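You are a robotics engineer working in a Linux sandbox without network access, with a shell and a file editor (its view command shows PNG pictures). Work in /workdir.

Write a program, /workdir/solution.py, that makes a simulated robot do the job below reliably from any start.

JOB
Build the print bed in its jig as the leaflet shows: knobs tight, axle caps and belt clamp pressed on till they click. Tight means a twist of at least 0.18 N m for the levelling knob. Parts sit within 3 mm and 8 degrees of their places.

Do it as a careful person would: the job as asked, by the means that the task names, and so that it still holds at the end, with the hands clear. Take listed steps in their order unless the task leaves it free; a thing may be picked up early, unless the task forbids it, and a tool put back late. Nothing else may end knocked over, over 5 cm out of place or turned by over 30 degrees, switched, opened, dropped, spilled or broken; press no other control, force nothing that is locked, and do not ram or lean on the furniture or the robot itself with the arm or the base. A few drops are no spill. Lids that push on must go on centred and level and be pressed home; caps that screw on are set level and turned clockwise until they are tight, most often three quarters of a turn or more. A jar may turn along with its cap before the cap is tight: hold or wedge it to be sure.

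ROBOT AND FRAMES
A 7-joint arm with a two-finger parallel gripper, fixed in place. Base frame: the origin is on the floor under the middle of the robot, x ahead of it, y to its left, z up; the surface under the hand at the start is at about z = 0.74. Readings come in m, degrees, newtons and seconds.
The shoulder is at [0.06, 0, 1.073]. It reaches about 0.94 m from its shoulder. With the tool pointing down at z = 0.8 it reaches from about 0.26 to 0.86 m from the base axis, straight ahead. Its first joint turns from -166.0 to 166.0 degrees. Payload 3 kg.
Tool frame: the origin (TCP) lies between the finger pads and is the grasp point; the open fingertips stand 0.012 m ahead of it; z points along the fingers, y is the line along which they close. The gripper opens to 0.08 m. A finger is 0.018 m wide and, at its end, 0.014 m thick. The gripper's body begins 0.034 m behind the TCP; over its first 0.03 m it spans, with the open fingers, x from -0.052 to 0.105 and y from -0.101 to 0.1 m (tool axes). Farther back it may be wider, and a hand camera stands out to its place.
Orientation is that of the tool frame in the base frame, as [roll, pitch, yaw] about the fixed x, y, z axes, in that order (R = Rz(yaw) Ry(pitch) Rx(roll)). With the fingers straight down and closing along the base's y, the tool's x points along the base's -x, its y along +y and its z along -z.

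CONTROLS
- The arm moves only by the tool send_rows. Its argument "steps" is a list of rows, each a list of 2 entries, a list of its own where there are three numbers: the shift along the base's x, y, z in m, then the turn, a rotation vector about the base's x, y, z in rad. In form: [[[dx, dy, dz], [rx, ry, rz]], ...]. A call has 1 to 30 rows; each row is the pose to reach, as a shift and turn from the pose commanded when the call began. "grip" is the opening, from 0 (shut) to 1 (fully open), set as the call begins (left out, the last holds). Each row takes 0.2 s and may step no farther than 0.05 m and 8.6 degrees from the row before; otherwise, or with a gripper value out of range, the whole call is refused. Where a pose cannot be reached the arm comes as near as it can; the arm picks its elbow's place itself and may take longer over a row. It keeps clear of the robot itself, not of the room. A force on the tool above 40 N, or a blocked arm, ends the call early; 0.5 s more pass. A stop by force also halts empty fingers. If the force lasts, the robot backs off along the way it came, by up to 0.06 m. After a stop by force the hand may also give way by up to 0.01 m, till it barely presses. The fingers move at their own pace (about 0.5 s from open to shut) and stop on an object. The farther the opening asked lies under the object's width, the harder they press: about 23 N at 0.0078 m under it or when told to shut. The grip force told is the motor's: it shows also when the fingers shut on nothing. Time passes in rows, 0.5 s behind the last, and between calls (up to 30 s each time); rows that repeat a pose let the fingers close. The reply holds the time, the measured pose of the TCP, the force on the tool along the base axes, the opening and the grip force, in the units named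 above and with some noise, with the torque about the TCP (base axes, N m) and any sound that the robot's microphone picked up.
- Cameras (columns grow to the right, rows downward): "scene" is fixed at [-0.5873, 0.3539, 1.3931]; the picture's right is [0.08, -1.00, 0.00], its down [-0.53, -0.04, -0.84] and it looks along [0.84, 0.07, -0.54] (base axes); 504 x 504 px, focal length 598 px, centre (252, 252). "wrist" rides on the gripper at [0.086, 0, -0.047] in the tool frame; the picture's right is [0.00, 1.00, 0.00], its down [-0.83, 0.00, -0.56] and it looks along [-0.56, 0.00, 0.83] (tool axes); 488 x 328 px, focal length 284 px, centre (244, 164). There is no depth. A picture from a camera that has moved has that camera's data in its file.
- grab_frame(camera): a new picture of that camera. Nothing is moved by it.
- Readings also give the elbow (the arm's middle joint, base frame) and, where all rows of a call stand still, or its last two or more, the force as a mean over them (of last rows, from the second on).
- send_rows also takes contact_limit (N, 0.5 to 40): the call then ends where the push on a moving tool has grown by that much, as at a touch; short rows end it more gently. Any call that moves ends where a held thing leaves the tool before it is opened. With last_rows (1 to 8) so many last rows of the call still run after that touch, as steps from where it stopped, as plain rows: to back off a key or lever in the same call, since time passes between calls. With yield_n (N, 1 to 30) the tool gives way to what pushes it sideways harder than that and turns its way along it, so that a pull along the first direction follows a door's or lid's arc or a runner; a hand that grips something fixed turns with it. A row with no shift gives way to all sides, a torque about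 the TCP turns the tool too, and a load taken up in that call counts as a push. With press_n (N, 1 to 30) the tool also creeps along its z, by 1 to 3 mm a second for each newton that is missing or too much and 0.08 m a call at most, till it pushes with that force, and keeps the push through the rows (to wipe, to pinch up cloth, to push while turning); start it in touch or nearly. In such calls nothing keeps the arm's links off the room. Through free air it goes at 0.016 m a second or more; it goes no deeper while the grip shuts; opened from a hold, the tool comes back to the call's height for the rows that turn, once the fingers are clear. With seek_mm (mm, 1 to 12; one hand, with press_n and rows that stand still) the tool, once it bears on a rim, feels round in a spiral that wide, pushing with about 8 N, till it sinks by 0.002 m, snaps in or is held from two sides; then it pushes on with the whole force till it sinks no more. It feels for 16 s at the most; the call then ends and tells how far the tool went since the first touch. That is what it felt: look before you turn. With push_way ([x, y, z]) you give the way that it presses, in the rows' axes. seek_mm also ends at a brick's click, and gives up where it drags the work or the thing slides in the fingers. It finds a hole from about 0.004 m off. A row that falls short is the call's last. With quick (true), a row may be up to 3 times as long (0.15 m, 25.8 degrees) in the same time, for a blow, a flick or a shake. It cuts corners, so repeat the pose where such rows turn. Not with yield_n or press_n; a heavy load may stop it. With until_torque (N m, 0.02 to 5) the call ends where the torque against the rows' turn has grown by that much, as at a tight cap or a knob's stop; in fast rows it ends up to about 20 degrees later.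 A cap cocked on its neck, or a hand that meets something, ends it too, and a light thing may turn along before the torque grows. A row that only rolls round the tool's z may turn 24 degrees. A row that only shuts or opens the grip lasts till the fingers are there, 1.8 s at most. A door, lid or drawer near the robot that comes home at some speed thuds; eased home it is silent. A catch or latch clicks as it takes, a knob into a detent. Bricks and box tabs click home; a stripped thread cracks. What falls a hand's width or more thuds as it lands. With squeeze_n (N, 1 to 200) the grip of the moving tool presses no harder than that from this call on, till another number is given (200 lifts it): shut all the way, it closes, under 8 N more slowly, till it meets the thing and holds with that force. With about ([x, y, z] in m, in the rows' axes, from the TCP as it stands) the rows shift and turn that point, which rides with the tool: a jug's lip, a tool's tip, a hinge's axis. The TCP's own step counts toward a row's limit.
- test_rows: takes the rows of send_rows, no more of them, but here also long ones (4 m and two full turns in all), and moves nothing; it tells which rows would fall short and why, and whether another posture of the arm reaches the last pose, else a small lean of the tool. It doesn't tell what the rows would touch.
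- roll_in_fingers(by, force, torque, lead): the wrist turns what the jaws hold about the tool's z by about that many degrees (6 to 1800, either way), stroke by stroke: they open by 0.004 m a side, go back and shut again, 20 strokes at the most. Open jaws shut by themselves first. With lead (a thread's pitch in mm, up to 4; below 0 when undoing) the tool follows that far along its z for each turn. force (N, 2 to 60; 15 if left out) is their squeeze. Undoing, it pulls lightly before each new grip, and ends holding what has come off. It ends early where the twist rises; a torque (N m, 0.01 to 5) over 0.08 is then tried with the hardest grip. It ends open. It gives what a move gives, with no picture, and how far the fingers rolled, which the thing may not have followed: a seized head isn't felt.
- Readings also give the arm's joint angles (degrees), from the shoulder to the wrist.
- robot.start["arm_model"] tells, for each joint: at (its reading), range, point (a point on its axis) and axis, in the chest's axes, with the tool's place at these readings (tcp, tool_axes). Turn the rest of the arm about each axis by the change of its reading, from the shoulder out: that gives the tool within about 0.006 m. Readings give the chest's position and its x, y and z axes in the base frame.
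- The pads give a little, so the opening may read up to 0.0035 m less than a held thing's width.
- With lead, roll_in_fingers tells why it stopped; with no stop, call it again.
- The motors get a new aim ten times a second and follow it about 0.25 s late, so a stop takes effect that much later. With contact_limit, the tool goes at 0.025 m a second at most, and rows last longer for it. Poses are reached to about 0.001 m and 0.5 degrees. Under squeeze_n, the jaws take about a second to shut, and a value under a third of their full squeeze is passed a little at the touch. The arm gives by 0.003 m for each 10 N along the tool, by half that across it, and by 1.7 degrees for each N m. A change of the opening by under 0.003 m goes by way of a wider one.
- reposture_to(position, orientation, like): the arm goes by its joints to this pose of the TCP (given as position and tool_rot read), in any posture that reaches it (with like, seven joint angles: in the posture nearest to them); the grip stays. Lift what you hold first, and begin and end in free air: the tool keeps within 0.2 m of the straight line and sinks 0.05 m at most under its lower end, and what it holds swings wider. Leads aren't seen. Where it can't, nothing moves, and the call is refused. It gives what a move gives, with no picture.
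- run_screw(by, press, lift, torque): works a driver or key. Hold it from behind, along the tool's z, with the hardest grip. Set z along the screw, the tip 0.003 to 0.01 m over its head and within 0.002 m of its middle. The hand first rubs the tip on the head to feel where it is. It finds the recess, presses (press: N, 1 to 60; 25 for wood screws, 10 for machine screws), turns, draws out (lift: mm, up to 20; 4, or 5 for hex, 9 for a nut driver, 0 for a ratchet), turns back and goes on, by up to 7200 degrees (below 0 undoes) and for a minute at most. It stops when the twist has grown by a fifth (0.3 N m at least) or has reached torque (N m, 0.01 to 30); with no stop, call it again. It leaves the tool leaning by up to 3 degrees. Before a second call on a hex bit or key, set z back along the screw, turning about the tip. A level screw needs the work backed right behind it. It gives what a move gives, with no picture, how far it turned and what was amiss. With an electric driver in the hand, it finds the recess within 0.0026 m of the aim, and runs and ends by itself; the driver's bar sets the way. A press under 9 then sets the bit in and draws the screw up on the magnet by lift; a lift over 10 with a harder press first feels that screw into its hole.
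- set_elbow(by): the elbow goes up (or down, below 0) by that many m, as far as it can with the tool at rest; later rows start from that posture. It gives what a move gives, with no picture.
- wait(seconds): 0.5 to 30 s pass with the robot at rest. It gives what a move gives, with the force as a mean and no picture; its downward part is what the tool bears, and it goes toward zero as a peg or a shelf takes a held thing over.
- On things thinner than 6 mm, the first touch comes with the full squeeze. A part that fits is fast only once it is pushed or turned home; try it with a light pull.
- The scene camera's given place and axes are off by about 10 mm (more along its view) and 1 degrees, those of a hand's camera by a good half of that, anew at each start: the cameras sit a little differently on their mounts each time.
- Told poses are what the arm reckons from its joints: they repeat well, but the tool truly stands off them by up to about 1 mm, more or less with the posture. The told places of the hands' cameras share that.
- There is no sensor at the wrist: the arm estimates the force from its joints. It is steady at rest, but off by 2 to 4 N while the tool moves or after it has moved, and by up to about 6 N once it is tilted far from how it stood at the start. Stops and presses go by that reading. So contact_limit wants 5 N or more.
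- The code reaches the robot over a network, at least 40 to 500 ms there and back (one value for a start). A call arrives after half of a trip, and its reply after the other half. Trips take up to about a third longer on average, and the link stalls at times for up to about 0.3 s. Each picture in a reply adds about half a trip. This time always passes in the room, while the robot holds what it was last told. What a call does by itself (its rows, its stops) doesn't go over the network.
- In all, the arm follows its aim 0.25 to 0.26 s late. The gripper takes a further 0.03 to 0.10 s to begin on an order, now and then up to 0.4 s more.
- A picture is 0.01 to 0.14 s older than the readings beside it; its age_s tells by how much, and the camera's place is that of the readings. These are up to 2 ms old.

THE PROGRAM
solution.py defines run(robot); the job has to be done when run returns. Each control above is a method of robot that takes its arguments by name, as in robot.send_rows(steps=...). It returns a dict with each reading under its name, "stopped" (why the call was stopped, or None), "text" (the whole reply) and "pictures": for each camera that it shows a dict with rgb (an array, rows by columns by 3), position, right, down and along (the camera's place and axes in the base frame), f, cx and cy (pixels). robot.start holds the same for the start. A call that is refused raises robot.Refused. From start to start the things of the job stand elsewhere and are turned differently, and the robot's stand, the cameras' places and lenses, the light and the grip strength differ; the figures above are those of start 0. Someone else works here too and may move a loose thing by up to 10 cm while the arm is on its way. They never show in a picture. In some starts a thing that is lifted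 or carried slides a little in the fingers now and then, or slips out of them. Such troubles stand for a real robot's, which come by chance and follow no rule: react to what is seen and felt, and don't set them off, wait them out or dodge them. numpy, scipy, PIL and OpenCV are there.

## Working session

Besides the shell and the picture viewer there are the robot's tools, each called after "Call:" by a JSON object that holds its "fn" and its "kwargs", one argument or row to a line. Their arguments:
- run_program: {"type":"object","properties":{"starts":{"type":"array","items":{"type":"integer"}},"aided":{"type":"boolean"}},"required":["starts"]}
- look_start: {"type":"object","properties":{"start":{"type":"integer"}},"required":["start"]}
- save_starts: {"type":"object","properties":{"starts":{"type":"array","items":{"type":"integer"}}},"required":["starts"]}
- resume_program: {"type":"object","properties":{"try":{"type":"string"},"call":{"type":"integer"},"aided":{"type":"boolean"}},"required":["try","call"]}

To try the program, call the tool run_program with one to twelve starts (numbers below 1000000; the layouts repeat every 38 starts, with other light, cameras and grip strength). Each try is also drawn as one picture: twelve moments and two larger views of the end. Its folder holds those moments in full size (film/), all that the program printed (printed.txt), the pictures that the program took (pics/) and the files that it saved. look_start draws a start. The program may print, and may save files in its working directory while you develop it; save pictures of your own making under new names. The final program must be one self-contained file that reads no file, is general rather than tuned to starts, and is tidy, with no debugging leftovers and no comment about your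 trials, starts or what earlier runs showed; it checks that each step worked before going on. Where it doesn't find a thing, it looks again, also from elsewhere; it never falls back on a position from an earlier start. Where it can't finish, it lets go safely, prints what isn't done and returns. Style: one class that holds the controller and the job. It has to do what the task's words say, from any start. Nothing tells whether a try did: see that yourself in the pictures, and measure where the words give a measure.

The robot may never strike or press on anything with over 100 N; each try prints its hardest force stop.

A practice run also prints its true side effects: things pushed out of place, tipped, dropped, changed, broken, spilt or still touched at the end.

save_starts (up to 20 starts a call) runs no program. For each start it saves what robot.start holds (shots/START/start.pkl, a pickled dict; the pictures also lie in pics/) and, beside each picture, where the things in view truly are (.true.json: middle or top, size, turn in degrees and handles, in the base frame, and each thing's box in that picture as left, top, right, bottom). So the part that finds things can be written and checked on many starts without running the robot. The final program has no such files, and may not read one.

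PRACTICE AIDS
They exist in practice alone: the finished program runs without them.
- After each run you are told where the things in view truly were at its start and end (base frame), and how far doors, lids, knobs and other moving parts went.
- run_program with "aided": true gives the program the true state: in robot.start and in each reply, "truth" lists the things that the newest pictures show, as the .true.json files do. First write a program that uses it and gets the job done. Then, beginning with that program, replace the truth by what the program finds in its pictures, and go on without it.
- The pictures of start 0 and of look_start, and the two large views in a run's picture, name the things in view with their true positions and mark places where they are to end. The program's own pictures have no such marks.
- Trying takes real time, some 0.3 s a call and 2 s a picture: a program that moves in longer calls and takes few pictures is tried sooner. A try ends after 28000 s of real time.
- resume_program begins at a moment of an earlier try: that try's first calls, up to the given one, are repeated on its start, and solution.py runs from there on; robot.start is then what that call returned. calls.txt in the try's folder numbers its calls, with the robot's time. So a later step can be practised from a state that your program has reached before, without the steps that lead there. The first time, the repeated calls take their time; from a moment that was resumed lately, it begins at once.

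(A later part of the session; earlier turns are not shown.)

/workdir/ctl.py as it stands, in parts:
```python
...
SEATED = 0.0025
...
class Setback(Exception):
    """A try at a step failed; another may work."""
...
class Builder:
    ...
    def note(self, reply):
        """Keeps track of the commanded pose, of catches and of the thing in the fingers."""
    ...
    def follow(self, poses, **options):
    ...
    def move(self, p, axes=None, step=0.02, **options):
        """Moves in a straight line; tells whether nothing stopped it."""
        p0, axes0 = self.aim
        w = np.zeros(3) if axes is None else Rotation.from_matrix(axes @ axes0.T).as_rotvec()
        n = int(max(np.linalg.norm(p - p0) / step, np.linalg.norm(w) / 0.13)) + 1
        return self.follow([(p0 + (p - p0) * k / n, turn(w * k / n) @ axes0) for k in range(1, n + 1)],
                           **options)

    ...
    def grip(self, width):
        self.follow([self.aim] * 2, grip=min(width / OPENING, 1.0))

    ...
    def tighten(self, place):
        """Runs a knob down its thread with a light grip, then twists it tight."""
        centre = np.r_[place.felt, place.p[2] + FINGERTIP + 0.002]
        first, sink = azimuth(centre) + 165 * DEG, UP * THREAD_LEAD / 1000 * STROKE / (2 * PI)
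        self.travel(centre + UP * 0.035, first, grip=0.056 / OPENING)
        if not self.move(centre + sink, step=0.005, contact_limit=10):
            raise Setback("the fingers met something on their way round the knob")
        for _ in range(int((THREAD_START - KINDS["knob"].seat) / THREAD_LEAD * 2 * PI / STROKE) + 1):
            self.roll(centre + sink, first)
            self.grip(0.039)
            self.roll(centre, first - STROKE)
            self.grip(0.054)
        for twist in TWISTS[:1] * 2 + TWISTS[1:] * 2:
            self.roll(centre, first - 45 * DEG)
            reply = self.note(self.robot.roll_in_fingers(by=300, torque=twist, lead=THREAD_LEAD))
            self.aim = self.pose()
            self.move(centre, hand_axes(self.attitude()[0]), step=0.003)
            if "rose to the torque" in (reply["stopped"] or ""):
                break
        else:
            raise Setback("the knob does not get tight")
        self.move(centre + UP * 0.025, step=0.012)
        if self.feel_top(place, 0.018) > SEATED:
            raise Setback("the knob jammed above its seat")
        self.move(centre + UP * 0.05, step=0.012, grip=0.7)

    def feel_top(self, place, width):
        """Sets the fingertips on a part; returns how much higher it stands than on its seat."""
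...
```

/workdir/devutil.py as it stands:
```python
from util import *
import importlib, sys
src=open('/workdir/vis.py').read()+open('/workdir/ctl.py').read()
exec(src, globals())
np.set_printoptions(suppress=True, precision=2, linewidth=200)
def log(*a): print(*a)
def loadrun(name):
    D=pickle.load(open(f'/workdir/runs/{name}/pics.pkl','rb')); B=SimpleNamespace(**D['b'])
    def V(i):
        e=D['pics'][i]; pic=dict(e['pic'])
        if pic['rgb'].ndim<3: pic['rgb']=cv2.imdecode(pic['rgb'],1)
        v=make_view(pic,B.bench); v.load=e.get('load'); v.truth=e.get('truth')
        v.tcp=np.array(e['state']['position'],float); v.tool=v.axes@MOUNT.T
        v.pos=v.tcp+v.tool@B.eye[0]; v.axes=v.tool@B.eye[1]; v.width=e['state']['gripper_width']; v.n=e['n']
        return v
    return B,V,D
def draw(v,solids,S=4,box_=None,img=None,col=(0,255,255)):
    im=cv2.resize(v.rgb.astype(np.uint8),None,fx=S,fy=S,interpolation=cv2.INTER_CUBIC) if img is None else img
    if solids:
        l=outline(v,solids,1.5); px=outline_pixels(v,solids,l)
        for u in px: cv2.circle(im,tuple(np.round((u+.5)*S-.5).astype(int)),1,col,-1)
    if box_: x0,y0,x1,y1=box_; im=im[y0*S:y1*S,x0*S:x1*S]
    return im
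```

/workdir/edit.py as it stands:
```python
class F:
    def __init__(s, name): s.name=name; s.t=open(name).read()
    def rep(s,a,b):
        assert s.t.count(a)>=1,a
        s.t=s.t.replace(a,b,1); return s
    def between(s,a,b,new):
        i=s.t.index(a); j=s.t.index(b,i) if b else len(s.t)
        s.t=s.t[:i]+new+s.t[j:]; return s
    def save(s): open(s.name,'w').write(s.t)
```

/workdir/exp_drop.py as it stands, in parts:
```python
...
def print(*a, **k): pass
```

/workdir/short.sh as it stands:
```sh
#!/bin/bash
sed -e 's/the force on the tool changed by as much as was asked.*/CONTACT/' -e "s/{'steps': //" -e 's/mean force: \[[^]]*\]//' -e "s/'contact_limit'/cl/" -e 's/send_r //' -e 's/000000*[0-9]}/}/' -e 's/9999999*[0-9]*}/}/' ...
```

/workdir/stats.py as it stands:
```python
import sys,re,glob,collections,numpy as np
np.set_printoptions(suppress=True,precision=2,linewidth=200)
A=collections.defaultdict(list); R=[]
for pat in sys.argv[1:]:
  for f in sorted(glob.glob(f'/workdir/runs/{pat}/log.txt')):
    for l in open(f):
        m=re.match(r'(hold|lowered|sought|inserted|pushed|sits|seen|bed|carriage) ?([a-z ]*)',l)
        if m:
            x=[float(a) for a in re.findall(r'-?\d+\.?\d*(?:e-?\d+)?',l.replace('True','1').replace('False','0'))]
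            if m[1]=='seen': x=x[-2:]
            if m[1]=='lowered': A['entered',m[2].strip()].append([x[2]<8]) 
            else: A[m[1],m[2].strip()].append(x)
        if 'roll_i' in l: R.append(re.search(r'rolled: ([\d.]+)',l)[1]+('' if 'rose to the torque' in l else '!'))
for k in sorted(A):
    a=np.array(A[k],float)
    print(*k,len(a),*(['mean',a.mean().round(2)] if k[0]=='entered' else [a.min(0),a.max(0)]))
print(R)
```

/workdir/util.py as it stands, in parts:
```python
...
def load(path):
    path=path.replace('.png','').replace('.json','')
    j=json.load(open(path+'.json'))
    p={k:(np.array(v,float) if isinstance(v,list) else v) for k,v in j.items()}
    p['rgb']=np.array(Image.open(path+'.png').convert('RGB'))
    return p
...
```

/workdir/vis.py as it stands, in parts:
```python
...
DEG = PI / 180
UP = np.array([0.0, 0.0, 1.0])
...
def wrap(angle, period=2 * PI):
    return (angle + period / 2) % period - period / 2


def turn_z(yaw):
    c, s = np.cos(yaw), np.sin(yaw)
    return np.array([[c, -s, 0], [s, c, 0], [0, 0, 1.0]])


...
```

Call:
{"fn": "run_program", "kwargs": {
  "starts": [4,7,10,14,19,23,26,31],
  "aided": true
}}

```text
start 4: the program ran to its end; ended at 1081 s after 473 calls; force stops 1, the hardest at 40 N; side effects: none; picture: runs/021_start4/film.png
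truly, at the start (base frame, m): cable guide middle [0.164, 0.462, 0.748], turned 3.0 degrees; long spacer middle [-0.052, 0.594, 0.749], turned 30.0 degrees; long spacer middle [0.217, 0.506, 0.749], turned -40.0 degrees; long spacer middle [0.197, 0.283, 0.749], turned -60.0 degrees; short spacer middle [0.125, 0.559, 0.747], turned 9.0 degrees; bed carriage middle [0.231, 0.707, 0.755], turned 69.0 degrees; rail roller middle [0.535, 0.109, 0.745], turned 175.0 degrees; rail roller middle [0.378, 0.082, 0.745], turned 140.0 degrees; rail roller middle [0.352, 0.19, 0.745], turned -70.0 degrees; rail roller middle [0.569, 0.157, 0.745], turned 96.0 degrees; levelling knob middle [0.473, 0.21, 0.745], turned 11.0 degrees; axle cap middle [0.16, 0.381, 0.747], turned -141.0 degrees; levelling knob middle [0.507, 0.323, 0.745], turned -120.0 degrees; axle cap middle [0.55, 0.438, 0.747], turned 179.0 degrees; levelling knob middle [0.64, 0.035, 0.745], turned 133.0 degrees; axle cap middle [0.198, 0.352, 0.747], turned 68.0 degrees
truly, at the end (base frame, m): cable guide middle [0.361, 0.515, 0.758], turned -46.0 degrees; bed carriage middle [0.352, 0.408, 0.783], turned -46.0 degrees; rail roller middle [0.309, 0.417, 0.783], turned -66.0 degrees; rail roller middle [0.395, 0.4, 0.783], turned -102.0 degrees; rail roller middle [0.344, 0.451, 0.783], turned 34.0 degrees; rail roller middle [0.36, 0.366, 0.783], turned -145.0 degrees; levelling knob middle [0.351, 0.31, 0.777], turned -11.0 degrees; axle cap middle [0.36, 0.366, 0.796], turned -82.0 degrees; levelling knob middle [0.353, 0.508, 0.777], turned 159.0 degrees; axle cap middle [0.31, 0.417, 0.796], turned -92.0 degrees; levelling knob middle [0.253, 0.41, 0.777], turned 143.0 degrees; axle cap middle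 [0.394, 0.399, 0.796], turned 112.0 degrees; levelling knob middle [0.451, 0.408, 0.777], turned -160.0 degrees; axle cap middle [0.344, 0.451, 0.796], turned 60.0 degrees; belt clamp middle [0.352, 0.408, 0.785], turned -46.0 degrees; heated bed middle [0.352, 0.409, 0.767], turned -46.0 degrees
The print bed is built.

start 7: the program ran to its end; ended at 1013 s after 498 calls; force stops 1, the hardest at 40 N; side effects: none; picture: runs/021_start7/film.png
truly, at the start (base frame, m): cable guide middle [0.444, 0.5, 0.748], turned 172.0 degrees; long spacer middle [0.332, 0.493, 0.749], turned 25.0 degrees; long spacer middle [0.396, 0.262, 0.749], turned -180.0 degrees; long spacer middle [0.391, 0.165, 0.749], turned -26.0 degrees; short spacer middle [0.486, 0.382, 0.747], turned -179.0 degrees; bed carriage middle [0.598, 0.377, 0.755], turned 86.0 degrees; rail roller middle [0.451, -0.353, 0.745], turned 18.0 degrees; rail roller middle [0.386, -0.154, 0.745], turned 30.0 degrees; rail roller middle [0.34, 0.081, 0.745], turned -154.0 degrees; rail roller middle [0.675, -0.344, 0.745], turned 90.0 degrees; levelling knob middle [0.702, -0.163, 0.745], turned -160.0 degrees; axle cap middle [0.468, -0.007, 0.747], turned -57.0 degrees; levelling knob middle [0.694, 0.159, 0.745], turned 44.0 degrees; axle cap middle [0.397, 0.123, 0.747], turned 50.0 degrees; levelling knob middle [0.685, -0.061, 0.745], turned -51.0 degrees; axle cap middle [0.404, -0.104, 0.747], turned -78.0 degrees
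truly, at the end (base frame, m): cable guide middle [0.619, 0.209, 0.758], turned -91.0 degrees; bed carriage middle [0.538, 0.14, 0.783], turned 90.0 degrees; rail roller middle [0.514, 0.104, 0.783], turned 153.0 degrees; rail roller middle [0.562, 0.104, 0.783], turned 165.0 degrees; rail roller middle [0.562, 0.176, 0.783], turned -80.0 degrees; rail roller middle [0.514, 0.176, 0.783], turned -151.0 degrees; levelling knob middle [0.468, 0.21, 0.777], turned -168.0 degrees; axle cap middle [0.562, 0.104, 0.796], turned 18.0 degrees; levelling knob middle [0.608, 0.209, 0.777], turned -36.0 degrees; axle cap middle [0.562, 0.176, 0.796], turned 124.0 degrees; levelling knob middle [0.608, 0.069, 0.777], turned -70.0 degrees; axle cap middle [0.514, 0.104, 0.796], turned 27.0 degrees; levelling knob middle [0.468, 0.07, 0.777], turned 154.0 degrees; axle cap middle [0.514, 0.176, 0.796], turned 64.0 degrees; belt clamp middle [0.538, 0.14, 0.785], turned -90.0 degrees; heated bed middle [0.538, 0.14, 0.767], turned -90.0 degrees
The print bed is built.

start 10: the program ran to its end; ended at 1173 s after 546 calls; force stops 0; side effects: none; picture: runs/021_start10/film.png
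truly, at the start (base frame, m): cable guide middle [0.359, 0.43, 0.748], turned -61.0 degrees; long spacer middle [0.517, 0.279, 0.749], turned -164.0 degrees; long spacer middle [0.344, 0.286, 0.749], turned 21.0 degrees; long spacer middle [0.39, 0.489, 0.749], turned 37.0 degrees; short spacer middle [0.415, 0.541, 0.747], turned 3.0 degrees; bed carriage middle [0.612, 0.407, 0.755], turned -98.0 degrees; rail roller middle [0.67, 0.258, 0.745], turned -168.0 degrees; rail roller middle [0.367, 0.131, 0.745], turned -72.0 degrees; rail roller middle [0.403, 0.013, 0.745], turned -105.0 degrees; rail roller middle [0.709, -0.161, 0.745], turned 34.0 degrees; levelling knob middle [0.404, -0.073, 0.745], turned -96.0 degrees; axle cap middle [0.341, -0.236, 0.747], turned 165.0 degrees; levelling knob middle [0.578, -0.174, 0.745], turned -86.0 degrees; axle cap middle [0.463, -0.055, 0.747], turned -84.0 degrees; levelling knob middle [0.597, -0.04, 0.745], turned 12.0 degrees; axle cap middle [0.695, -0.078, 0.747], turned 109.0 degrees
truly, at the end (base frame, m): cable guide middle [0.618, 0.209, 0.758], turned -90.0 degrees; bed carriage middle [0.537, 0.14, 0.783], turned -90.0 degrees; rail roller middle [0.561, 0.104, 0.783], turned -93.0 degrees; rail roller middle [0.562, 0.176, 0.783], turned 16.0 degrees; rail roller middle [0.514, 0.104, 0.783], turned -15.0 degrees; rail roller middle [0.513, 0.176, 0.783], turned 123.0 degrees; levelling knob middle [0.468, 0.069, 0.777], turned -116.0 degrees; axle cap middle [0.513, 0.176, 0.796], turned -60.0 degrees; levelling knob middle [0.608, 0.07, 0.777], turned -44.0 degrees; axle cap middle [0.561, 0.176, 0.796], turned 21.0 degrees; levelling knob middle [0.607, 0.21, 0.777], turned -74.0 degrees;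 axle cap middle [0.561, 0.104, 0.796], turned -162.0 degrees; levelling knob middle [0.467, 0.209, 0.777], turned 12.0 degrees; axle cap middle [0.513, 0.104, 0.796], turned -159.0 degrees; belt clamp middle [0.537, 0.14, 0.785], turned 90.0 degrees; heated bed middle [0.538, 0.14, 0.767], turned -90.0 degrees
Trying again: the fingers missed the long spacer.
Trying again: the roller slipped out of the fingers.
The print bed is built.

start 14: the program ran to its end; ended at 1135 s after 509 calls; force stops 0; side effects: none; picture: runs/021_start14/film.png
truly, at the start (base frame, m): cable guide middle [0.149, 0.572, 0.748], turned 83.0 degrees; long spacer middle [0.108, 0.626, 0.749], turned 52.0 degrees; long spacer middle [0.22, 0.447, 0.749], turned 110.0 degrees; long spacer middle [0.137, 0.661, 0.749], turned -114.0 degrees; short spacer middle [0.266, 0.536, 0.747], turned -130.0 degrees; bed carriage middle [0.283, 0.776, 0.755], turned -56.0 degrees; rail roller middle [0.501, 0.139, 0.745], turned 46.0 degrees; rail roller middle [0.605, 0.257, 0.745], turned -29.0 degrees; rail roller middle [0.314, 0.317, 0.745], turned 155.0 degrees; rail roller middle [0.575, 0.113, 0.745], turned -77.0 degrees; levelling knob middle [0.643, 0.317, 0.745], turned -113.0 degrees; axle cap middle [0.55, 0.241, 0.747], turned -110.0 degrees; levelling knob middle [0.452, 0.218, 0.745], turned -7.0 degrees; axle cap middle [0.382, 0.179, 0.747], turned 90.0 degrees; levelling knob middle [0.612, 0.454, 0.745], turned -133.0 degrees; axle cap middle [0.48, 0.079, 0.747], turned 79.0 degrees
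truly, at the end (base frame, m): cable guide middle [0.43, 0.514, 0.758], turned -45.0 degrees; long spacer middle [0.324, 0.408, 0.759], turned 8.0 degrees; long spacer middle [0.522, 0.408, 0.759], turned 80.0 degrees; long spacer middle [0.423, 0.309, 0.759], turned -158.0 degrees; bed carriage middle [0.423, 0.408, 0.783], turned -45.0 degrees; rail roller middle [0.432, 0.366, 0.783], turned 166.0 degrees; rail roller middle [0.465, 0.4, 0.783], turned 76.0 degrees; rail roller middle [0.414, 0.451, 0.783], turned -115.0 degrees; rail roller middle [0.381, 0.417, 0.783], turned 42.0 degrees; levelling knob middle [0.522, 0.409, 0.777], turned -117.0 degrees; axle cap middle [0.415, 0.451, 0.796], turned -6.0 degrees; levelling knob middle [0.423, 0.507, 0.777], turned -84.0 degrees; axle cap middle [0.465, 0.4, 0.796], turned -166.0 degrees; levelling knob middle [0.423, 0.309, 0.777], turned -159.0 degrees; axle cap middle [0.381, 0.417, 0.796], turned -161.0 degrees; levelling knob middle [0.324, 0.408, 0.777], turned 3.0 degrees
The print bed is built.

start 19: the program ran to its end; ended at 1072 s after 483 calls; force stops 0; side effects: none; picture: runs/021_start19/film.png
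truly, at the start (base frame, m): cable guide middle [0.007, 0.815, 0.748], turned 23.0 degrees; long spacer middle [0.268, 0.357, 0.749], turned 70.0 degrees; long spacer middle [0.077, 0.698, 0.749], turned 83.0 degrees; long spacer middle [0.122, 0.693, 0.749], turned 45.0 degrees; short spacer middle [0.127, 0.588, 0.747], turned -147.0 degrees; bed carriage middle [0.209, 0.817, 0.755], turned -24.0 degrees; rail roller middle [0.492, 0.622, 0.745], turned -72.0 degrees; rail roller middle [0.588, 0.499, 0.745], turned -41.0 degrees; rail roller middle [0.547, 0.573, 0.745], turned 14.0 degrees; rail roller middle [0.547, 0.303, 0.745], turned -58.0 degrees; levelling knob middle [0.728, 0.257, 0.745], turned 157.0 degrees; axle cap middle [0.22, 0.454, 0.747], turned -25.0 degrees; levelling knob middle [0.403, 0.369, 0.745], turned 31.0 degrees; axle cap middle [0.632, 0.265, 0.747], turned -121.0 degrees; levelling knob middle [0.569, 0.37, 0.745], turned -79.0 degrees; axle cap middle [0.489, 0.461, 0.747], turned 167.0 degrees
truly, at the end (base frame, m): cable guide middle [0.36, 0.656, 0.758], turned -45.0 degrees; long spacer middle [0.452, 0.55, 0.759], turned 55.0 degrees; long spacer middle [0.253, 0.55, 0.759], turned 38.0 degrees; long spacer middle [0.353, 0.451, 0.759], turned 45.0 degrees; short spacer middle [0.352, 0.649, 0.761], turned 169.0 degrees; bed carriage middle [0.353, 0.55, 0.783], turned -45.0 degrees; rail roller middle [0.344, 0.592, 0.783], turned 4.0 degrees; rail roller middle [0.362, 0.508, 0.783], turned 49.0 degrees; rail roller middle [0.395, 0.542, 0.783], turned 105.0 degrees; rail roller middle [0.31, 0.558, 0.783], turned 47.0 degrees; levelling knob middle [0.253, 0.549, 0.777], turned 146.0 degrees; axle cap middle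 [0.344, 0.592, 0.796], turned 35.0 degrees; levelling knob middle [0.352, 0.649, 0.777], turned -50.0 degrees; axle cap middle [0.31, 0.558, 0.796], turned -31.0 degrees; levelling knob middle [0.353, 0.451, 0.777], turned -103.0 degrees; axle cap middle [0.395, 0.542, 0.796], turned -102.0 degrees
The print bed is built.

start 23: the program ran to its end; ended at 1266 s after 535 calls; force stops 0; side effects: none; picture: runs/021_start23/film.png
truly, at the start (base frame, m): cable guide middle [0.706, -0.128, 0.748], turned 137.0 degrees; long spacer middle [0.597, -0.045, 0.749], turned 60.0 degrees; long spacer middle [0.329, -0.16, 0.749], turned 19.0 degrees; long spacer middle [0.654, 0.102, 0.749], turned -148.0 degrees; short spacer middle [0.559, -0.062, 0.747], turned 164.0 degrees; bed carriage middle [0.794, -0.039, 0.755], turned -50.0 degrees; rail roller middle [0.312, -0.226, 0.745], turned -57.0 degrees; rail roller middle [0.435, -0.446, 0.745], turned -13.0 degrees; rail roller middle [0.237, -0.257, 0.745], turned 140.0 degrees; rail roller middle [0.181, -0.595, 0.745], turned -61.0 degrees; levelling knob middle [0.351, -0.41, 0.745], turned -130.0 degrees; axle cap middle [0.48, -0.007, 0.747], turned 91.0 degrees; levelling knob middle [0.301, -0.333, 0.745], turned -163.0 degrees; axle cap middle [0.604, -0.095, 0.747], turned 106.0 degrees; levelling knob middle [0.31, -0.532, 0.745], turned -76.0 degrees; axle cap middle [0.435, -0.683, 0.747], turned 179.0 degrees
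truly, at the end (base frame, m): cable guide middle [0.586, -0.288, 0.758], turned -135.0 degrees; bed carriage middle [0.479, -0.281, 0.783], turned -135.0 degrees; rail roller middle [0.471, -0.323, 0.783], turned 34.0 degrees; rail roller middle [0.522, -0.272, 0.783], turned 77.0 degrees; rail roller middle [0.437, -0.289, 0.783], turned -115.0 degrees; rail roller middle [0.488, -0.238, 0.783], turned 89.0 degrees; levelling knob middle [0.578, -0.281, 0.777], turned 153.0 degrees; axle cap middle [0.471, -0.323, 0.796], turned 136.0 degrees; levelling knob middle [0.38, -0.281, 0.777], turned 172.0 degrees; axle cap middle [0.522, -0.272, 0.796], turned 166.0 degrees; levelling knob middle [0.479, -0.38, 0.777], turned -73.0 degrees; axle cap middle [0.437, -0.289, 0.796], turned -76.0 degrees; levelling knob middle [0.48, -0.182, 0.777], turned 13.0 degrees; axle cap middle [0.488, -0.238, 0.796], turned -53.0 degrees; belt clamp middle [0.479, -0.281, 0.785], turned 45.0 degrees; heated bed middle [0.479, -0.281, 0.767], turned -135.0 degrees
Trying again: the carriage slid in the fingers.
The print bed is built.

start 26: the program ran to its end; ended at 1027 s after 506 calls; force stops 0; side effects: none; picture: runs/021_start26/film.png
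truly, at the start (base frame, m): cable guide middle [0.086, 0.63, 0.748], turned 134.0 degrees; long spacer middle [0.447, 0.298, 0.749], turned 176.0 degrees; long spacer middle [0.309, 0.583, 0.749], turned 9.0 degrees; long spacer middle [0.026, 0.802, 0.749], turned 127.0 degrees; short spacer middle [0.266, 0.561, 0.747], turned -71.0 degrees; bed carriage middle [0.296, 0.763, 0.755], turned 27.0 degrees; rail roller middle [0.316, 0.453, 0.745], turned 136.0 degrees; rail roller middle [0.641, 0.547, 0.745], turned 14.0 degrees; rail roller middle [0.711, 0.501, 0.745], turned 71.0 degrees; rail roller middle [0.54, 0.362, 0.745], turned 66.0 degrees; levelling knob middle [0.646, 0.309, 0.745], turned 86.0 degrees; axle cap middle [0.487, 0.328, 0.747], turned -4.0 degrees; levelling knob middle [0.72, 0.341, 0.745], turned -132.0 degrees; axle cap middle [0.363, 0.39, 0.747], turned 31.0 degrees; levelling knob middle [0.811, 0.211, 0.745], turned 85.0 degrees; axle cap middle [0.401, 0.312, 0.747], turned 3.0 degrees
truly, at the end (base frame, m): cable guide middle [0.465, 0.621, 0.758], turned -45.0 degrees; long spacer middle [0.458, 0.416, 0.759], turned 176.0 degrees; long spacer middle [0.557, 0.514, 0.759], turned -7.0 degrees; long spacer middle [0.359, 0.515, 0.759], turned 86.0 degrees; bed carriage middle [0.457, 0.515, 0.783], turned -45.0 degrees; rail roller middle [0.449, 0.557, 0.783], turned -150.0 degrees; rail roller middle [0.465, 0.472, 0.783], turned -62.0 degrees; rail roller middle [0.415, 0.524, 0.783], turned 145.0 degrees; rail roller middle [0.5, 0.506, 0.783], turned 170.0 degrees; levelling knob middle [0.457, 0.416, 0.777], turned 48.0 degrees; axle cap middle [0.5, 0.506, 0.796], turned 86.0 degrees; levelling knob middle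 [0.557, 0.514, 0.777], turned -89.0 degrees; axle cap middle [0.449, 0.557, 0.796], turned 121.0 degrees; levelling knob middle [0.359, 0.515, 0.777], turned 89.0 degrees; axle cap middle [0.466, 0.472, 0.796], turned 92.0 degrees; levelling knob middle [0.458, 0.614, 0.777], turned -150.0 degrees
The print bed is built.

start 31: the program ran to its end; ended at 1171 s after 504 calls; force stops 0; side effects: none; picture: runs/021_start31/film.png
truly, at the start (base frame, m): cable guide middle [0.041, 0.787, 0.748], turned -37.0 degrees; long spacer middle [0.413, 0.359, 0.749], turned 87.0 degrees; long spacer middle [0.179, 0.52, 0.749], turned 145.0 degrees; long spacer middle [0.001, 0.722, 0.749], turned -113.0 degrees; short spacer middle [0.088, 0.831, 0.747], turned 73.0 degrees; bed carriage middle [0.185, 0.704, 0.755], turned -55.0 degrees; rail roller middle [0.45, 0.69, 0.745], turned 42.0 degrees; rail roller middle [0.448, 0.276, 0.745], turned -146.0 degrees; rail roller middle [0.48, 0.31, 0.745], turned -158.0 degrees; rail roller middle [0.573, 0.562, 0.745], turned -100.0 degrees; levelling knob middle [0.283, 0.382, 0.745], turned -60.0 degrees; axle cap middle [0.503, 0.49, 0.747], turned 113.0 degrees; levelling knob middle [0.528, 0.137, 0.745], turned 77.0 degrees; axle cap middle [0.535, 0.402, 0.747], turned 167.0 degrees; levelling knob middle [0.506, 0.607, 0.745], turned -160.0 degrees; axle cap middle [0.475, 0.43, 0.747], turned 138.0 degrees
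truly, at the end (base frame, m): cable guide middle [0.36, 0.657, 0.758], turned -45.0 degrees; long spacer middle [0.452, 0.55, 0.759], turned 115.0 degrees; long spacer middle [0.253, 0.55, 0.759], turned -158.0 degrees; bed carriage middle [0.352, 0.55, 0.783], turned -45.0 degrees; rail roller middle [0.344, 0.593, 0.783], turned 118.0 degrees; rail roller middle [0.31, 0.559, 0.783], turned -41.0 degrees; rail roller middle [0.361, 0.508, 0.783], turned -54.0 degrees; rail roller middle [0.395, 0.542, 0.783], turned -14.0 degrees; levelling knob middle [0.352, 0.451, 0.777], turned -129.0 degrees; axle cap middle [0.344, 0.593, 0.796], turned -143.0 degrees; levelling knob middle [0.254, 0.55, 0.777], turned 87.0 degrees; axle cap middle [0.361, 0.508, 0.796], turned -103.0 degrees; levelling knob middle [0.353, 0.649, 0.777], turned 101.0 degrees; axle cap middle [0.395, 0.541, 0.796], turned -132.0 degrees; levelling knob middle [0.451, 0.55, 0.777], turned -27.0 degrees; axle cap middle [0.31, 0.559, 0.796], turned -140.0 degrees
Trying again: the roller slid in the fingers.
The print bed is built.
```

```bash
cd /workdir; for s in 4 7; do grep -B3 -A1 -m1 "stops so far" runs/021_start$s/log.txt | ./short.sh | cut -c1-380; echo; done; python3 stats.py '021_*' 2>&1 | cut -c1-170 | grep -v "^seen\|^bed"
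```

```text
  #281 t663 (1, [0.0, 0.0, -5.0]), cl: 8} -> [0.4506, 0.4091, 0.807] F[-0.2, -0.1, 2.4] Tz0.14 w0.018 J[15, 33, 30, 122, -30, 32, -95]
  #282 t665 (6, [0.0, 0.0, -15.0]), cl: 8} -> [0.4504, 0.4097, 0.7941] F[-0.9, -1.5, 7.0] Tz0.21 w0.0179 J[16, 34, 28, 121, -31, 31, -94]
felt knob [-0.26  0.44 -0.32]
  #283 t666 (4, [0.3, -0.4, 42.3]), 'grip': 0.7} -> [0.4502, 0.4098, 0.7944] F[0.3, -0.3, 1.3] Tz0.23 w0.0445 J[16, 34, 29, 121, -31, 31, -95] stops so far: 1, the hardest at 40 N stopped in row 2: the force on the tool passed its limit at 40 N (the readings are from after the stop); the commanded pose is now the measured one
  #284 picture 43

  #243 t494 (1, [0.0, 0.0, -5.0]), cl: 8} -> [0.4664, 0.0704, 0.8058] F[1.2, 1.9, 1.1] Tz-0.05 w0.0176 J[-5, 13, 12, 153, -10, 15, -125]
  #244 t496 (6, [0.0, 0.0, -15.0]), cl: 8} -> [0.4666, 0.0707, 0.7942] F[1.9, 0.9, 0.3] Tz-0.05 w0.0176 J[-4, 15, 11, 152, -12, 13, -124] stopped in row 6: CONTACT
felt knob [-0.47  0.3   0.42]
  #245 t497 (4, [0.0, 0.0, 41.6]), 'grip': 0.7} -> [0.4662, 0.0704, 0.7944] F[0.6, 1.3, 1.4] Tz-0.08 w0.0293 J[-4, 15, 11, 152, -12, 13, -124] stops so far: 1, the hardest at 40 N stopped in row 2: the force on the tool passed its limit at 40 N (the readings are from after the stop); the commanded pose is now the measured one
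  #246 picture 48

carriage  40 [-0.92 -0.75 28.   -0.89  0.69] [ 0.78  0.55 28.    0.4   0.99]
entered cap 32 mean 1.0
entered carriage 8 mean 1.0
entered clamp 8 mean 0.88
entered guide 9 mean 0.89
entered knob 32 mean 0.91
entered long spacer 24 mean 0.67
entered roller 32 mean 1.0
entered short spacer 8 mean 0.88
hold cap 32 [-0.9  -0.74  0.   -0.    0.59] [1.24 0.4  0.   0.   0.88]
hold carriage 9 [-0.22 -0.39  0.   -0.27  0.66] [3.01 0.42 0.   0.15 0.9 ]
hold clamp 8 [-0.85 -0.42  0.   -0.62  0.67] [1.22 0.28 0.   0.54 0.9 ]
hold guide 9 [-0.61 -0.47  0.   -0.96  0.74] [1.1  0.38 0.   0.45 0.93]
hold knob 32 [-1.01 -0.64  0.   -0.86  0.54] [1.66 0.56 0.   0.82 0.94]
hold long spacer 24 [-0.5  -0.53  0.   -0.    0.61] [0.89 0.45 0.   0.   0.94]
hold roller 33 [-0.73 -0.52  0.   -0.    0.62] [4.27 0.35 0.   0.   1.  ]
hold short spacer 8 [-0.31 -0.69  0.   -0.    0.63] [0.64 0.36 0.   0.   0.9 ]
inserted cap 32 [-0.51 -0.05 -0.3   1.  ] [0.63 1.16 0.7  1.  ]
inserted carriage 8 [-0.17 -0.09 -0.2   0.  ] [0.64 0.68 0.1  0.  ]
inserted clamp 8 [-0.38 -0.33 -0.6   1.  ] [0.62 1.13 2.1  1.  ]
inserted guide 8 [-0.38 -0.14 -0.28  0.  ] [0.48 0.73 0.04 0.  ]
inserted knob 32 [-0.71 -0.73  3.6   0.  ] [0.83 1.11 5.   0.  ]
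inserted long spacer 24 [-1.44 -1.19 -0.3   0.  ] [0.76 0.95 0.4  0.  ]
inserted roller 32 [-0.44 -0.24 -0.7   0.  ] [1.09 0.71 0.2  0.  ]
inserted short spacer 8 [-0.04 -1.25 -0.2   0.  ] [0.71 0.64 0.2  0.  ]
sits bearing 32 [0.04 0.88 0.1 ] [1.09 0.98 0.22]
sits cap 32 [0.04 0.69 0.98] [0.79 0.98 1.  ]
sits carriage 8 [0.18 0.9  0.98] [0.59 0.95 0.99]
sits clamp 8 [0.11 1.   0.98] [0.52 1.   1.  ]
sits guide 8 [0.59 0.71 0.79] [1.89 0.91 0.9 ]
sits knob 32 [0.27 0.6  0.66] [1.83 0.99 0.95]
sits long spacer 24 [0.18 0.9  0.91] [1.74 0.97 0.95]
sits short spacer 8 [0.12 0.93 0.85] [0.83 0.99 0.89]
sought clamp 1 [-0.06 -0.33  2.2 ] [-0.06 -0.33  2.2 ]
sought knob 3 [-0.71 -0.23  4.2 ] [-0.39  0.84  4.5 ]
sought long spacer 8 [-1.44 -1.19 -0.3 ] [0.22 0.46 0.2 ]
sought short spacer 1 [ 0.12 -1.25 -0.2 ] [ 0.12 -1.25 -0.2 ]
['300.0!', '2.0', '62.0', '11.0', '42.0', '135.0', '21.0', '52.0', '27.0', '64.0', '51.0', '38.0', '21.0', '300.0!', '13.0', '61.0', '300.0!', '1.0', '255.0', '248.0', '5
```

```bash
cd /workdir && python3 stats.py '021_*' | tail -1 | tr -d "'" | sed 's/\.0//g'; grep -h "roll_i" runs/021_start7/log.txt runs/021_start10/log.txt | ./short.sh | sed 's/-> \[[^]]*\]//; s/J\[[^]]*\]//' | cut -c1-330 | sed -n '2,4p;6,8p'
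```

```text
[300!, 2, 62, 11, 42, 135, 21, 52, 27, 64, 51, 38, 21, 300!, 13, 61, 300!, 1, 255, 248, 51, 46, 41, 64, 52, 42, 56, 61, 62, 300!, 1, 43, 64, 34, 12, 49]
  #239 t490 roll_i {'by': 300, 'torque': 0.3, 'lead': 0.8}  F[1.1, 2.1, 0.0] Tz-0.14 w0.065  fingers rolled: 34.0 strokes: 2 stopped: the twist at the wrist rose to the torque asked for
  #300 t621 roll_i {'by': 300, 'torque': 0.3, 'lead': 0.8}  F[0.8, 0.7, 0.8] Tz-0.09 w0.0659  stops so far: 1, the hardest at 40 N fingers rolled: 12.0 strokes: 2 stopped: the twist at the wrist rose to the torque asked for
  #360 t756 roll_i {'by': 300, 'torque': 0.3, 'lead': 0.8}  F[0.2, 0.8, 0.1] Tz0.01 w0.065  stops so far: 1, the hardest at 40 N fingers rolled: 49.0 strokes: 2 stopped: the twist at the wrist rose to the torque asked for
  #206 t448 roll_i {'by': 300, 'torque': 0.3, 'lead': 0.8}  F[-3.3, -0.1, 0.7] Tz0.33 w0.0658  fingers rolled: 2.0 strokes: 2 stopped: the twist at the wrist rose to the torque asked for
  #266 t586 roll_i {'by': 300, 'torque': 0.3, 'lead': 0.8}  F[-3.8, -0.7, 2.0] Tz0.12 w0.0659  fingers rolled: 62.0 strokes: 2 stopped: the twist at the wrist rose to the torque asked for
  #326 t720 roll_i {'by': 300, 'torque': 0.3, 'lead': 0.8}  F[-1.1, -1.4, 0.0] Tz0.2 w0.0648  fingers rolled: 11.0 strokes: 2 stopped: the twist at the wrist rose to the torque asked for
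```

```bash
cd /workdir && for f in runs/021_*/log.txt; do grep -h "roll_i" $f | awk -v f=${f:14:3} '{ if (p || $0 ~ /rolled: (300|2[0-9][0-9])/) print f, $0; p=($0 ~ /rolled: 300/)}' ; done | sed 's/-> \[[^]]*\]//; s/J\[[^]]*\]//; s/{.*}//; s/F\[[^]]*\]//; s/the twist at the wrist//' | cut -c1-220; grep -B12 -m1 "rolled: 300" runs/021_start10/log.txt | ./short.sh | sed 's/J\[[^]]*\]//; s/-> \[[^]]*\]//' | cut -c1-110 | head -12
```

```text
10/   #203 t432 roll_i    Tz0.13 w0.0659  fingers rolled: 300.0 strokes: 4
10/   #206 t448 roll_i    Tz0.33 w0.0658  fingers rolled: 2.0 strokes: 2 stopped:  rose to the torque asked for
23/   #217 t485 roll_i    Tz0.11 w0.0655  fingers rolled: 300.0 strokes: 3
23/   #220 t503 roll_i    Tz0.0 w0.0648  fingers rolled: 13.0 strokes: 2 stopped:  rose to the torque asked for
23/   #340 t803 roll_i    Tz0.02 w0.0655  fingers rolled: 300.0 strokes: 3
23/   #343 t820 roll_i    Tz0.0 w0.0649  fingers rolled: 1.0 strokes: 2 stopped:  rose to the torque asked for
23/   #403 t986 roll_i    Tz-0.04 w0.0648  fingers rolled: 255.0 strokes: 4 stopped:  rose to the torque asked for
26/   #171 t348 roll_i    Tz0.06 w0.0657  fingers rolled: 248.0 strokes: 4 stopped:  rose to the torque asked for
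4/l   #274 t640 roll_i    Tz-0.01 w0.0653  fingers rolled: 300.0 strokes: 3
4/l   #277 t658 roll_i    Tz0.08 w0.0653  fingers rolled: 1.0 strokes: 2 stopped:  rose to the torque asked for
  #191 t377 (2, [0.0, 0.0, 0.0]), 'grip': 0.49}  F[-2.9, -0.1, 0.0] Tz0.17 w0.0429 
  #192 t380 (11, [0.0, 0.0, -0.5])}  F[-2.8, 0.2, 1.0] Tz0.27 w0.0428 
  #193 t381 (2, [0.0, 0.0, 0.0]), 'grip': 0.67}  F[-2.3, -0.6, 0.8] Tz0.33 w0.0538 
  #194 t384 (11, [0.0, 0.0, 0.5])}  F[-3.5, 0.5, 0.9] Tz0.18 w0.0538 
  #195 t386 (2, [0.0, 0.0, 0.0]), 'grip': 0.49}  F[-1.3, -0.8, -0.3] Tz0.22 w0.043 
  #196 t388 (11, [0.0, 0.0, -0.5])}  F[-2.1, 1.1, 0.5] Tz0.14 w0.043 
  #197 t390 (2, [0.0, 0.0, 0.0]), 'grip': 0.67}  F[-1.4, -0.6, 0.2] Tz0.09 w0.054 
  #198 t393 (11, [0.0, 0.0, 0.5])}  F[-2.4, -2.4, 0.2] Tz0.16 w0.054 
  #199 t394 (2, [0.0, 0.0, 0.0]), 'grip': 0.49}  F[-0.1, -0.8, 2.6] Tz0.14 w0.043 
  #200 t397 (11, [0.0, 0.0, -0.5])}  F[-1.2, 0.9, -0.3] Tz0.24 w0.043 
  #201 t398 (2, [0.0, 0.0, 0.0]), 'grip': 0.67}  F[-1.9, -0.2, 1.5] Tz0.26 w0.054 
  #202 t401 (9, [0.0, 0.0, 0.0])}  F[-1.2, -0.5, 2.2] Tz0.22 w0.054 
```

```bash
cd /workdir && python3 - <<'E'
from devutil import *
B,V,D=loadrun('021_start10')
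t=D['pics'][-1]['truth']; print(type(t), str(t)[:200])
things=t['things'] if isinstance(t,dict) else t
for x in things:
    if 'knob' in str(x) or 'clamp' in str(x): print(x)
E
ls runs; ls runs/021_start10/pics | tail -3
```

```text
<class 'list'> [{'name': 'cable guide', 'centre': [0.618, 0.209, 0.758], 'size': [0.022, 0.043, 0.016], 'yaw': -90.0, 'tilt': 0, 'foot_top_z': [0.75, 0.766]}, {'name': 'long spacer', 'centre': [0.608, 0.07, 0.759], 
{'name': 'levelling knob', 'centre': [0.468, 0.069, 0.777], 'size': [0.044, 0.044, 0.01], 'yaw': -116.0, 'tilt': 0, 'foot_top_z': [0.772, 0.782]}
{'name': 'levelling knob', 'centre': [0.608, 0.07, 0.777], 'size': [0.044, 0.044, 0.01], 'yaw': -44.0, 'tilt': 0, 'foot_top_z': [0.772, 0.782]}
{'name': 'levelling knob', 'centre': [0.607, 0.21, 0.777], 'size': [0.044, 0.044, 0.01], 'yaw': -74.0, 'tilt': 0, 'foot_top_z': [0.772, 0.782]}
003_start2
004_start0
005_start0
006_start1
006_start26
006_start29
007_start0
008_start0
009_start0
010_start0
011_start0
011_start1
011_start3
012_start0
013_start0
013_start14
013_start17
013_start29
014_start17
015_start2
015_start5
015_start8
016_start2
016_start5
016_start8
017_start11
017_start20
017_start33
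018_start11
019_start20
020_start33
021_start10
021_start14
021_start19
021_start23
021_start26
021_start31
021_start4
021_start7
595_wrist.png
601_wrist.json
601_wrist.png
```

```bash
cd /workdir && python3 - <<'E'
from edit import F
f=F('ctl.py')
f.rep('''        if self.feel_top(place, 0.018) > SEATED:
            raise Setback("the knob jammed above its seat")
        self.move(centre + UP * 0.05, step=0.012, grip=0.7)
''','''        rise = self.feel_top(place, 0.018)
        self.move(centre + UP * 0.05, step=0.012)
        self.grip(0.056)
        if rise > SEATED:
            raise Setback("the knob jammed above its seat")
''')
f.save()
E
cat > exp.py <<'E'
def main(b):
    R = b.robot.r
    def yaw():
        t = R.grab_frame(camera="wrist")["truth"]
        k = min((x for x in t if "knob" in x["name"]), key=lambda x: np.linalg.norm(np.array(x["centre"])[:2] - b.aim[0][:2]))
        return k["yaw"]
    def go(deg):
        n = int(abs(deg) / 6) + 1
        return b.follow([(b.aim[0], turn_z(deg * DEG * k / n) @ b.aim[1]) for k in list(range(1, n + 1)) + [n]])
    y0 = yaw(); b.note(R.send_rows(steps=[[[0, 0, 0], [0, 0, 0]]] * 6, grip=0, squeeze_n=200))
    out = [f"left at {y0}, gripped {yaw()}"]
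    go(75); out.append(f"loosened {wrap(y0 - yaw(), 360)}")
    for k in range(26):
        go(-4); out.append(f"{wrap(y0 - yaw(), 360):.0f}:{b.state['ft_torque'][2]}")
    print(" ".join(out))
E
cat vis.py ctl.py dev.py exp.py > solution.py
```

```text
(no output)
```

Call:
{"fn": "resume_program", "kwargs": {
  "try": "021_start10",
  "call": 207,
  "aided": true
}}

```text
start 10: the program ran to its end; ended at 492 s after 57 calls; force stops 0; side effects: pb knob2 is still touched; picture: runs/022_start10/film.png
truly, at the start (base frame, m): cable guide middle [0.359, 0.43, 0.748], turned -61.0 degrees; long spacer middle [0.517, 0.279, 0.749], turned -164.0 degrees; long spacer middle [0.344, 0.286, 0.749], turned 21.0 degrees; long spacer middle [0.39, 0.489, 0.749], turned 37.0 degrees; short spacer middle [0.415, 0.541, 0.747], turned 3.0 degrees; bed carriage middle [0.612, 0.407, 0.755], turned -98.0 degrees; rail roller middle [0.67, 0.258, 0.745], turned -168.0 degrees; rail roller middle [0.367, 0.131, 0.745], turned -72.0 degrees; rail roller middle [0.403, 0.013, 0.745], turned -105.0 degrees; rail roller middle [0.709, -0.161, 0.745], turned 34.0 degrees; levelling knob middle [0.404, -0.073, 0.745], turned -96.0 degrees; axle cap middle [0.341, -0.236, 0.747], turned 165.0 degrees; levelling knob middle [0.578, -0.174, 0.745], turned -86.0 degrees; axle cap middle [0.463, -0.055, 0.747], turned -84.0 degrees; levelling knob middle [0.597, -0.04, 0.745], turned 12.0 degrees; axle cap middle [0.695, -0.078, 0.747], turned 109.0 degrees
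truly, at the end (base frame, m): cable guide middle [0.619, 0.209, 0.758], turned -91.0 degrees; long spacer middle [0.467, 0.07, 0.759], turned -24.0 degrees; long spacer middle [0.469, 0.211, 0.759], turned -20.0 degrees; short spacer middle [0.609, 0.209, 0.761], turned -59.0 degrees; bed carriage middle [0.538, 0.14, 0.783], turned -91.0 degrees; rail roller middle [0.67, 0.258, 0.745], turned -168.0 degrees; rail roller middle [0.367, 0.131, 0.745], turned -72.0 degrees; rail roller middle [0.403, 0.013, 0.745], turned -105.0 degrees; levelling knob middle [0.404, -0.073, 0.745], turned -96.0 degrees; axle cap middle [0.341, -0.236, 0.747], turned 165.0 degrees; axle cap middle [0.463, -0.055, 0.747], turned -84.0 degrees; levelling knob middle [0.609, 0.209, 0.777], turned -93.0 degrees; axle cap middle [0.498, -0.159, 0.747], turned 96.0 degrees; heated bed middle [0.538, 0.14, 0.767], turned -91.0 degrees; leaflet middle [0.832, 0.127, 0.873], turned -88.0 degrees
left at -75.0, gripped -75.0 loosened -74.0 -70:0.13 -66:0.07 -62:0.0 -58:0.14 -54:0.15 -50:0.17 -46:0.16 -42:0.14 -38:0.18 -34:0.15 -30:0.17 -26:0.19 -22:0.09 -18:0.2 -14:0.32 -11:0.31 -7:0.45 -3:0.39 0:0.43 4:0.7 7:0.67 11:0.79 14:0.82 17:0.9 17:0.59 18:0.48
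```

Call:
{"fn": "resume_program", "kwargs": {
  "try": "021_start23",
  "call": 344,
  "aided": true
}}

```text
start 23: the program ran to its end; ended at 876 s after 57 calls; force stops 0; side effects: pb knob2 is still touched; picture: runs/023_start23/film.png
truly, at the start (base frame, m): cable guide middle [0.706, -0.128, 0.748], turned 137.0 degrees; long spacer middle [0.597, -0.045, 0.749], turned 60.0 degrees; long spacer middle [0.329, -0.16, 0.749], turned 19.0 degrees; long spacer middle [0.654, 0.102, 0.749], turned -148.0 degrees; short spacer middle [0.559, -0.062, 0.747], turned 164.0 degrees; bed carriage middle [0.794, -0.039, 0.755], turned -50.0 degrees; rail roller middle [0.312, -0.226, 0.745], turned -57.0 degrees; rail roller middle [0.435, -0.446, 0.745], turned -13.0 degrees; rail roller middle [0.237, -0.257, 0.745], turned 140.0 degrees; rail roller middle [0.181, -0.595, 0.745], turned -61.0 degrees; levelling knob middle [0.351, -0.41, 0.745], turned -130.0 degrees; axle cap middle [0.48, -0.007, 0.747], turned 91.0 degrees; levelling knob middle [0.301, -0.333, 0.745], turned -163.0 degrees; axle cap middle [0.604, -0.095, 0.747], turned 106.0 degrees; levelling knob middle [0.31, -0.532, 0.745], turned -76.0 degrees; axle cap middle [0.435, -0.683, 0.747], turned 179.0 degrees
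truly, at the end (base frame, m): cable guide middle [0.586, -0.29, 0.758], turned -135.0 degrees; long spacer middle [0.478, -0.38, 0.759], turned 4.0 degrees; long spacer middle [0.48, -0.183, 0.759], turned 152.0 degrees; bed carriage middle [0.479, -0.281, 0.783], turned -136.0 degrees; rail roller middle [0.312, -0.226, 0.745], turned -57.0 degrees; rail roller middle [0.435, -0.446, 0.745], turned -13.0 degrees; rail roller middle [0.237, -0.257, 0.745], turned 140.0 degrees; rail roller middle [0.181, -0.595, 0.745], turned -61.0 degrees; levelling knob middle [0.578, -0.283, 0.777], turned 153.0 degrees; axle cap middle [0.48, -0.007, 0.747], turned 91.0 degrees; levelling knob middle [0.38, -0.281, 0.777], turned 172.0 degrees; axle cap middle [0.604, -0.095, 0.747], turned 106.0 degrees; levelling knob middle [0.478, -0.381, 0.777], turned -83.0 degrees; levelling knob middle [0.19, -0.481, 0.745], turned 24.0 degrees; axle cap middle [0.095, -0.574, 0.747], turned 172.0 degrees; belt clamp middle [0.202, -0.353, 0.75], turned -46.0 degrees
left at -73.0, gripped -73.0 loosened -72.0 -68:0.1 -64:0.07 -60:0.01 -56:0.06 -52:0.05 -48:-0.05 -44:0.08 -40:-0.02 -36:0.07 -32:0.21 -28:0.28 -24:0.28 -20:0.32 -16:0.39 -13:0.29 -9:0.4 -6:0.44 -2:0.22 1:0.32 4:0.42 8:0.52 9:0.53 10:0.38 10:0.41 10:0.2 10:0.2
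```

Call:
{"fn": "resume_program", "kwargs": {
  "try": "021_start7",
  "call": 301,
  "aided": true
}}

```text
start 7: the program ran to its end; ended at 658 s after 57 calls; force stops 1, the hardest at 40 N; side effects: pb knob2 is still touched; picture: runs/024_start7/film.png
truly, at the start (base frame, m): cable guide middle [0.444, 0.5, 0.748], turned 172.0 degrees; long spacer middle [0.332, 0.493, 0.749], turned 25.0 degrees; long spacer middle [0.396, 0.262, 0.749], turned -180.0 degrees; long spacer middle [0.391, 0.165, 0.749], turned -26.0 degrees; short spacer middle [0.486, 0.382, 0.747], turned -179.0 degrees; bed carriage middle [0.598, 0.377, 0.755], turned 86.0 degrees; rail roller middle [0.451, -0.353, 0.745], turned 18.0 degrees; rail roller middle [0.386, -0.154, 0.745], turned 30.0 degrees; rail roller middle [0.34, 0.081, 0.745], turned -154.0 degrees; rail roller middle [0.675, -0.344, 0.745], turned 90.0 degrees; levelling knob middle [0.702, -0.163, 0.745], turned -160.0 degrees; axle cap middle [0.468, -0.007, 0.747], turned -57.0 degrees; levelling knob middle [0.694, 0.159, 0.745], turned 44.0 degrees; axle cap middle [0.397, 0.123, 0.747], turned 50.0 degrees; levelling knob middle [0.685, -0.061, 0.745], turned -51.0 degrees; axle cap middle [0.404, -0.104, 0.747], turned -78.0 degrees
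truly, at the end (base frame, m): long spacer middle [0.469, 0.211, 0.759], turned -6.0 degrees; long spacer middle [0.607, 0.069, 0.759], turned -87.0 degrees; bed carriage middle [0.538, 0.14, 0.783], turned 89.0 degrees; rail roller middle [0.451, -0.353, 0.745], turned 18.0 degrees; rail roller middle [0.386, -0.154, 0.745], turned 30.0 degrees; rail roller middle [0.34, 0.081, 0.745], turned -154.0 degrees; rail roller middle [0.675, -0.344, 0.745], turned 90.0 degrees; levelling knob middle [0.702, -0.163, 0.745], turned -160.0 degrees; axle cap middle [0.468, -0.007, 0.747], turned -57.0 degrees; axle cap middle [0.397, 0.123, 0.747], turned 50.0 degrees; levelling knob middle [0.607, 0.069, 0.777], turned -96.0 degrees; axle cap middle [0.404, -0.104, 0.747], turned -78.0 degrees; levelling knob middle [0.467, 0.071, 0.777], turned 153.0 degrees; axle cap middle [0.517, -0.208, 0.747], turned -55.0 degrees; belt clamp middle [0.52, -0.168, 0.75], turned -77.0 degrees; heated bed middle [0.538, 0.14, 0.767], turned -91.0 degrees
left at -70.0, gripped -70.0 loosened -75.0 -71:-0.08 -67:-0.06 -63:-0.12 -59:-0.12 -55:-0.03 -51:-0.14 -47:-0.03 -43:-0.1 -40:-0.01 -36:-0.17 -32:-0.1 -27:-0.19 -23:-0.09 -19:-0.01 -15:0.03 -11:0.01 -7:0.09 -3:-0.02 1:0.06 4:0.35 8:0.35 12:0.39 15:0.07 19:0.21 22:0.27 26:0.37
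```

```bash
cd /workdir && grep -il "crack" runs/02[234]*/log.txt; python3 - <<'E'
from devutil import *
for r in ['022_start10','023_start23','024_start7']:
    fs=sorted(glob.glob(f'runs/{r}/pics/*wrist.json'))[-29:]
    y=[]
    for f in fs:
        j=json.load(open(f)); y.append(np.arctan2(j['right'][1],j['right'][0]))
    y=np.unwrap(y)/DEG
    print(r,np.round(y[:3]-y[0],2)); print(np.round(y[3:]-y[2]+4*np.arange(1,27),2))
print(j['right'])
E
```

```text
022_start10 [ 0.    0.08 75.24]
[-0.15  0.11 -0.14 -0.18 -0.03 -0.14  0.12  0.06  0.09  0.3  -0.02  0.34  0.27  0.43  0.37  0.55  0.55  0.85  0.73  0.83  1.04  1.    1.11  1.2   0.98  0.68]
023_start23 [ 0.    0.09 75.3 ]
[ 0.12  0.12 -0.21 -0.12 -0.2   0.04 -0.01 -0.33  0.05 -0.04 -0.   -0.03 -0.02  0.01  0.32  0.31  0.41  0.35  0.5   0.51  0.38  0.45  0.43  0.29  0.12  0.05]
024_start7 [ 0.   -0.01 75.43]
[-0.19  0.12  0.02  0.01 -0.04 -0.05 -0.07  0.01  0.35  0.26  0.25  0.07 -0.12 -0.06  0.1  -0.01  0.11 -0.   -0.06  0.17  0.2   0.25  0.45  0.4   0.53  0.36]
[-0.9435, 0.3314, 0.0038]
```

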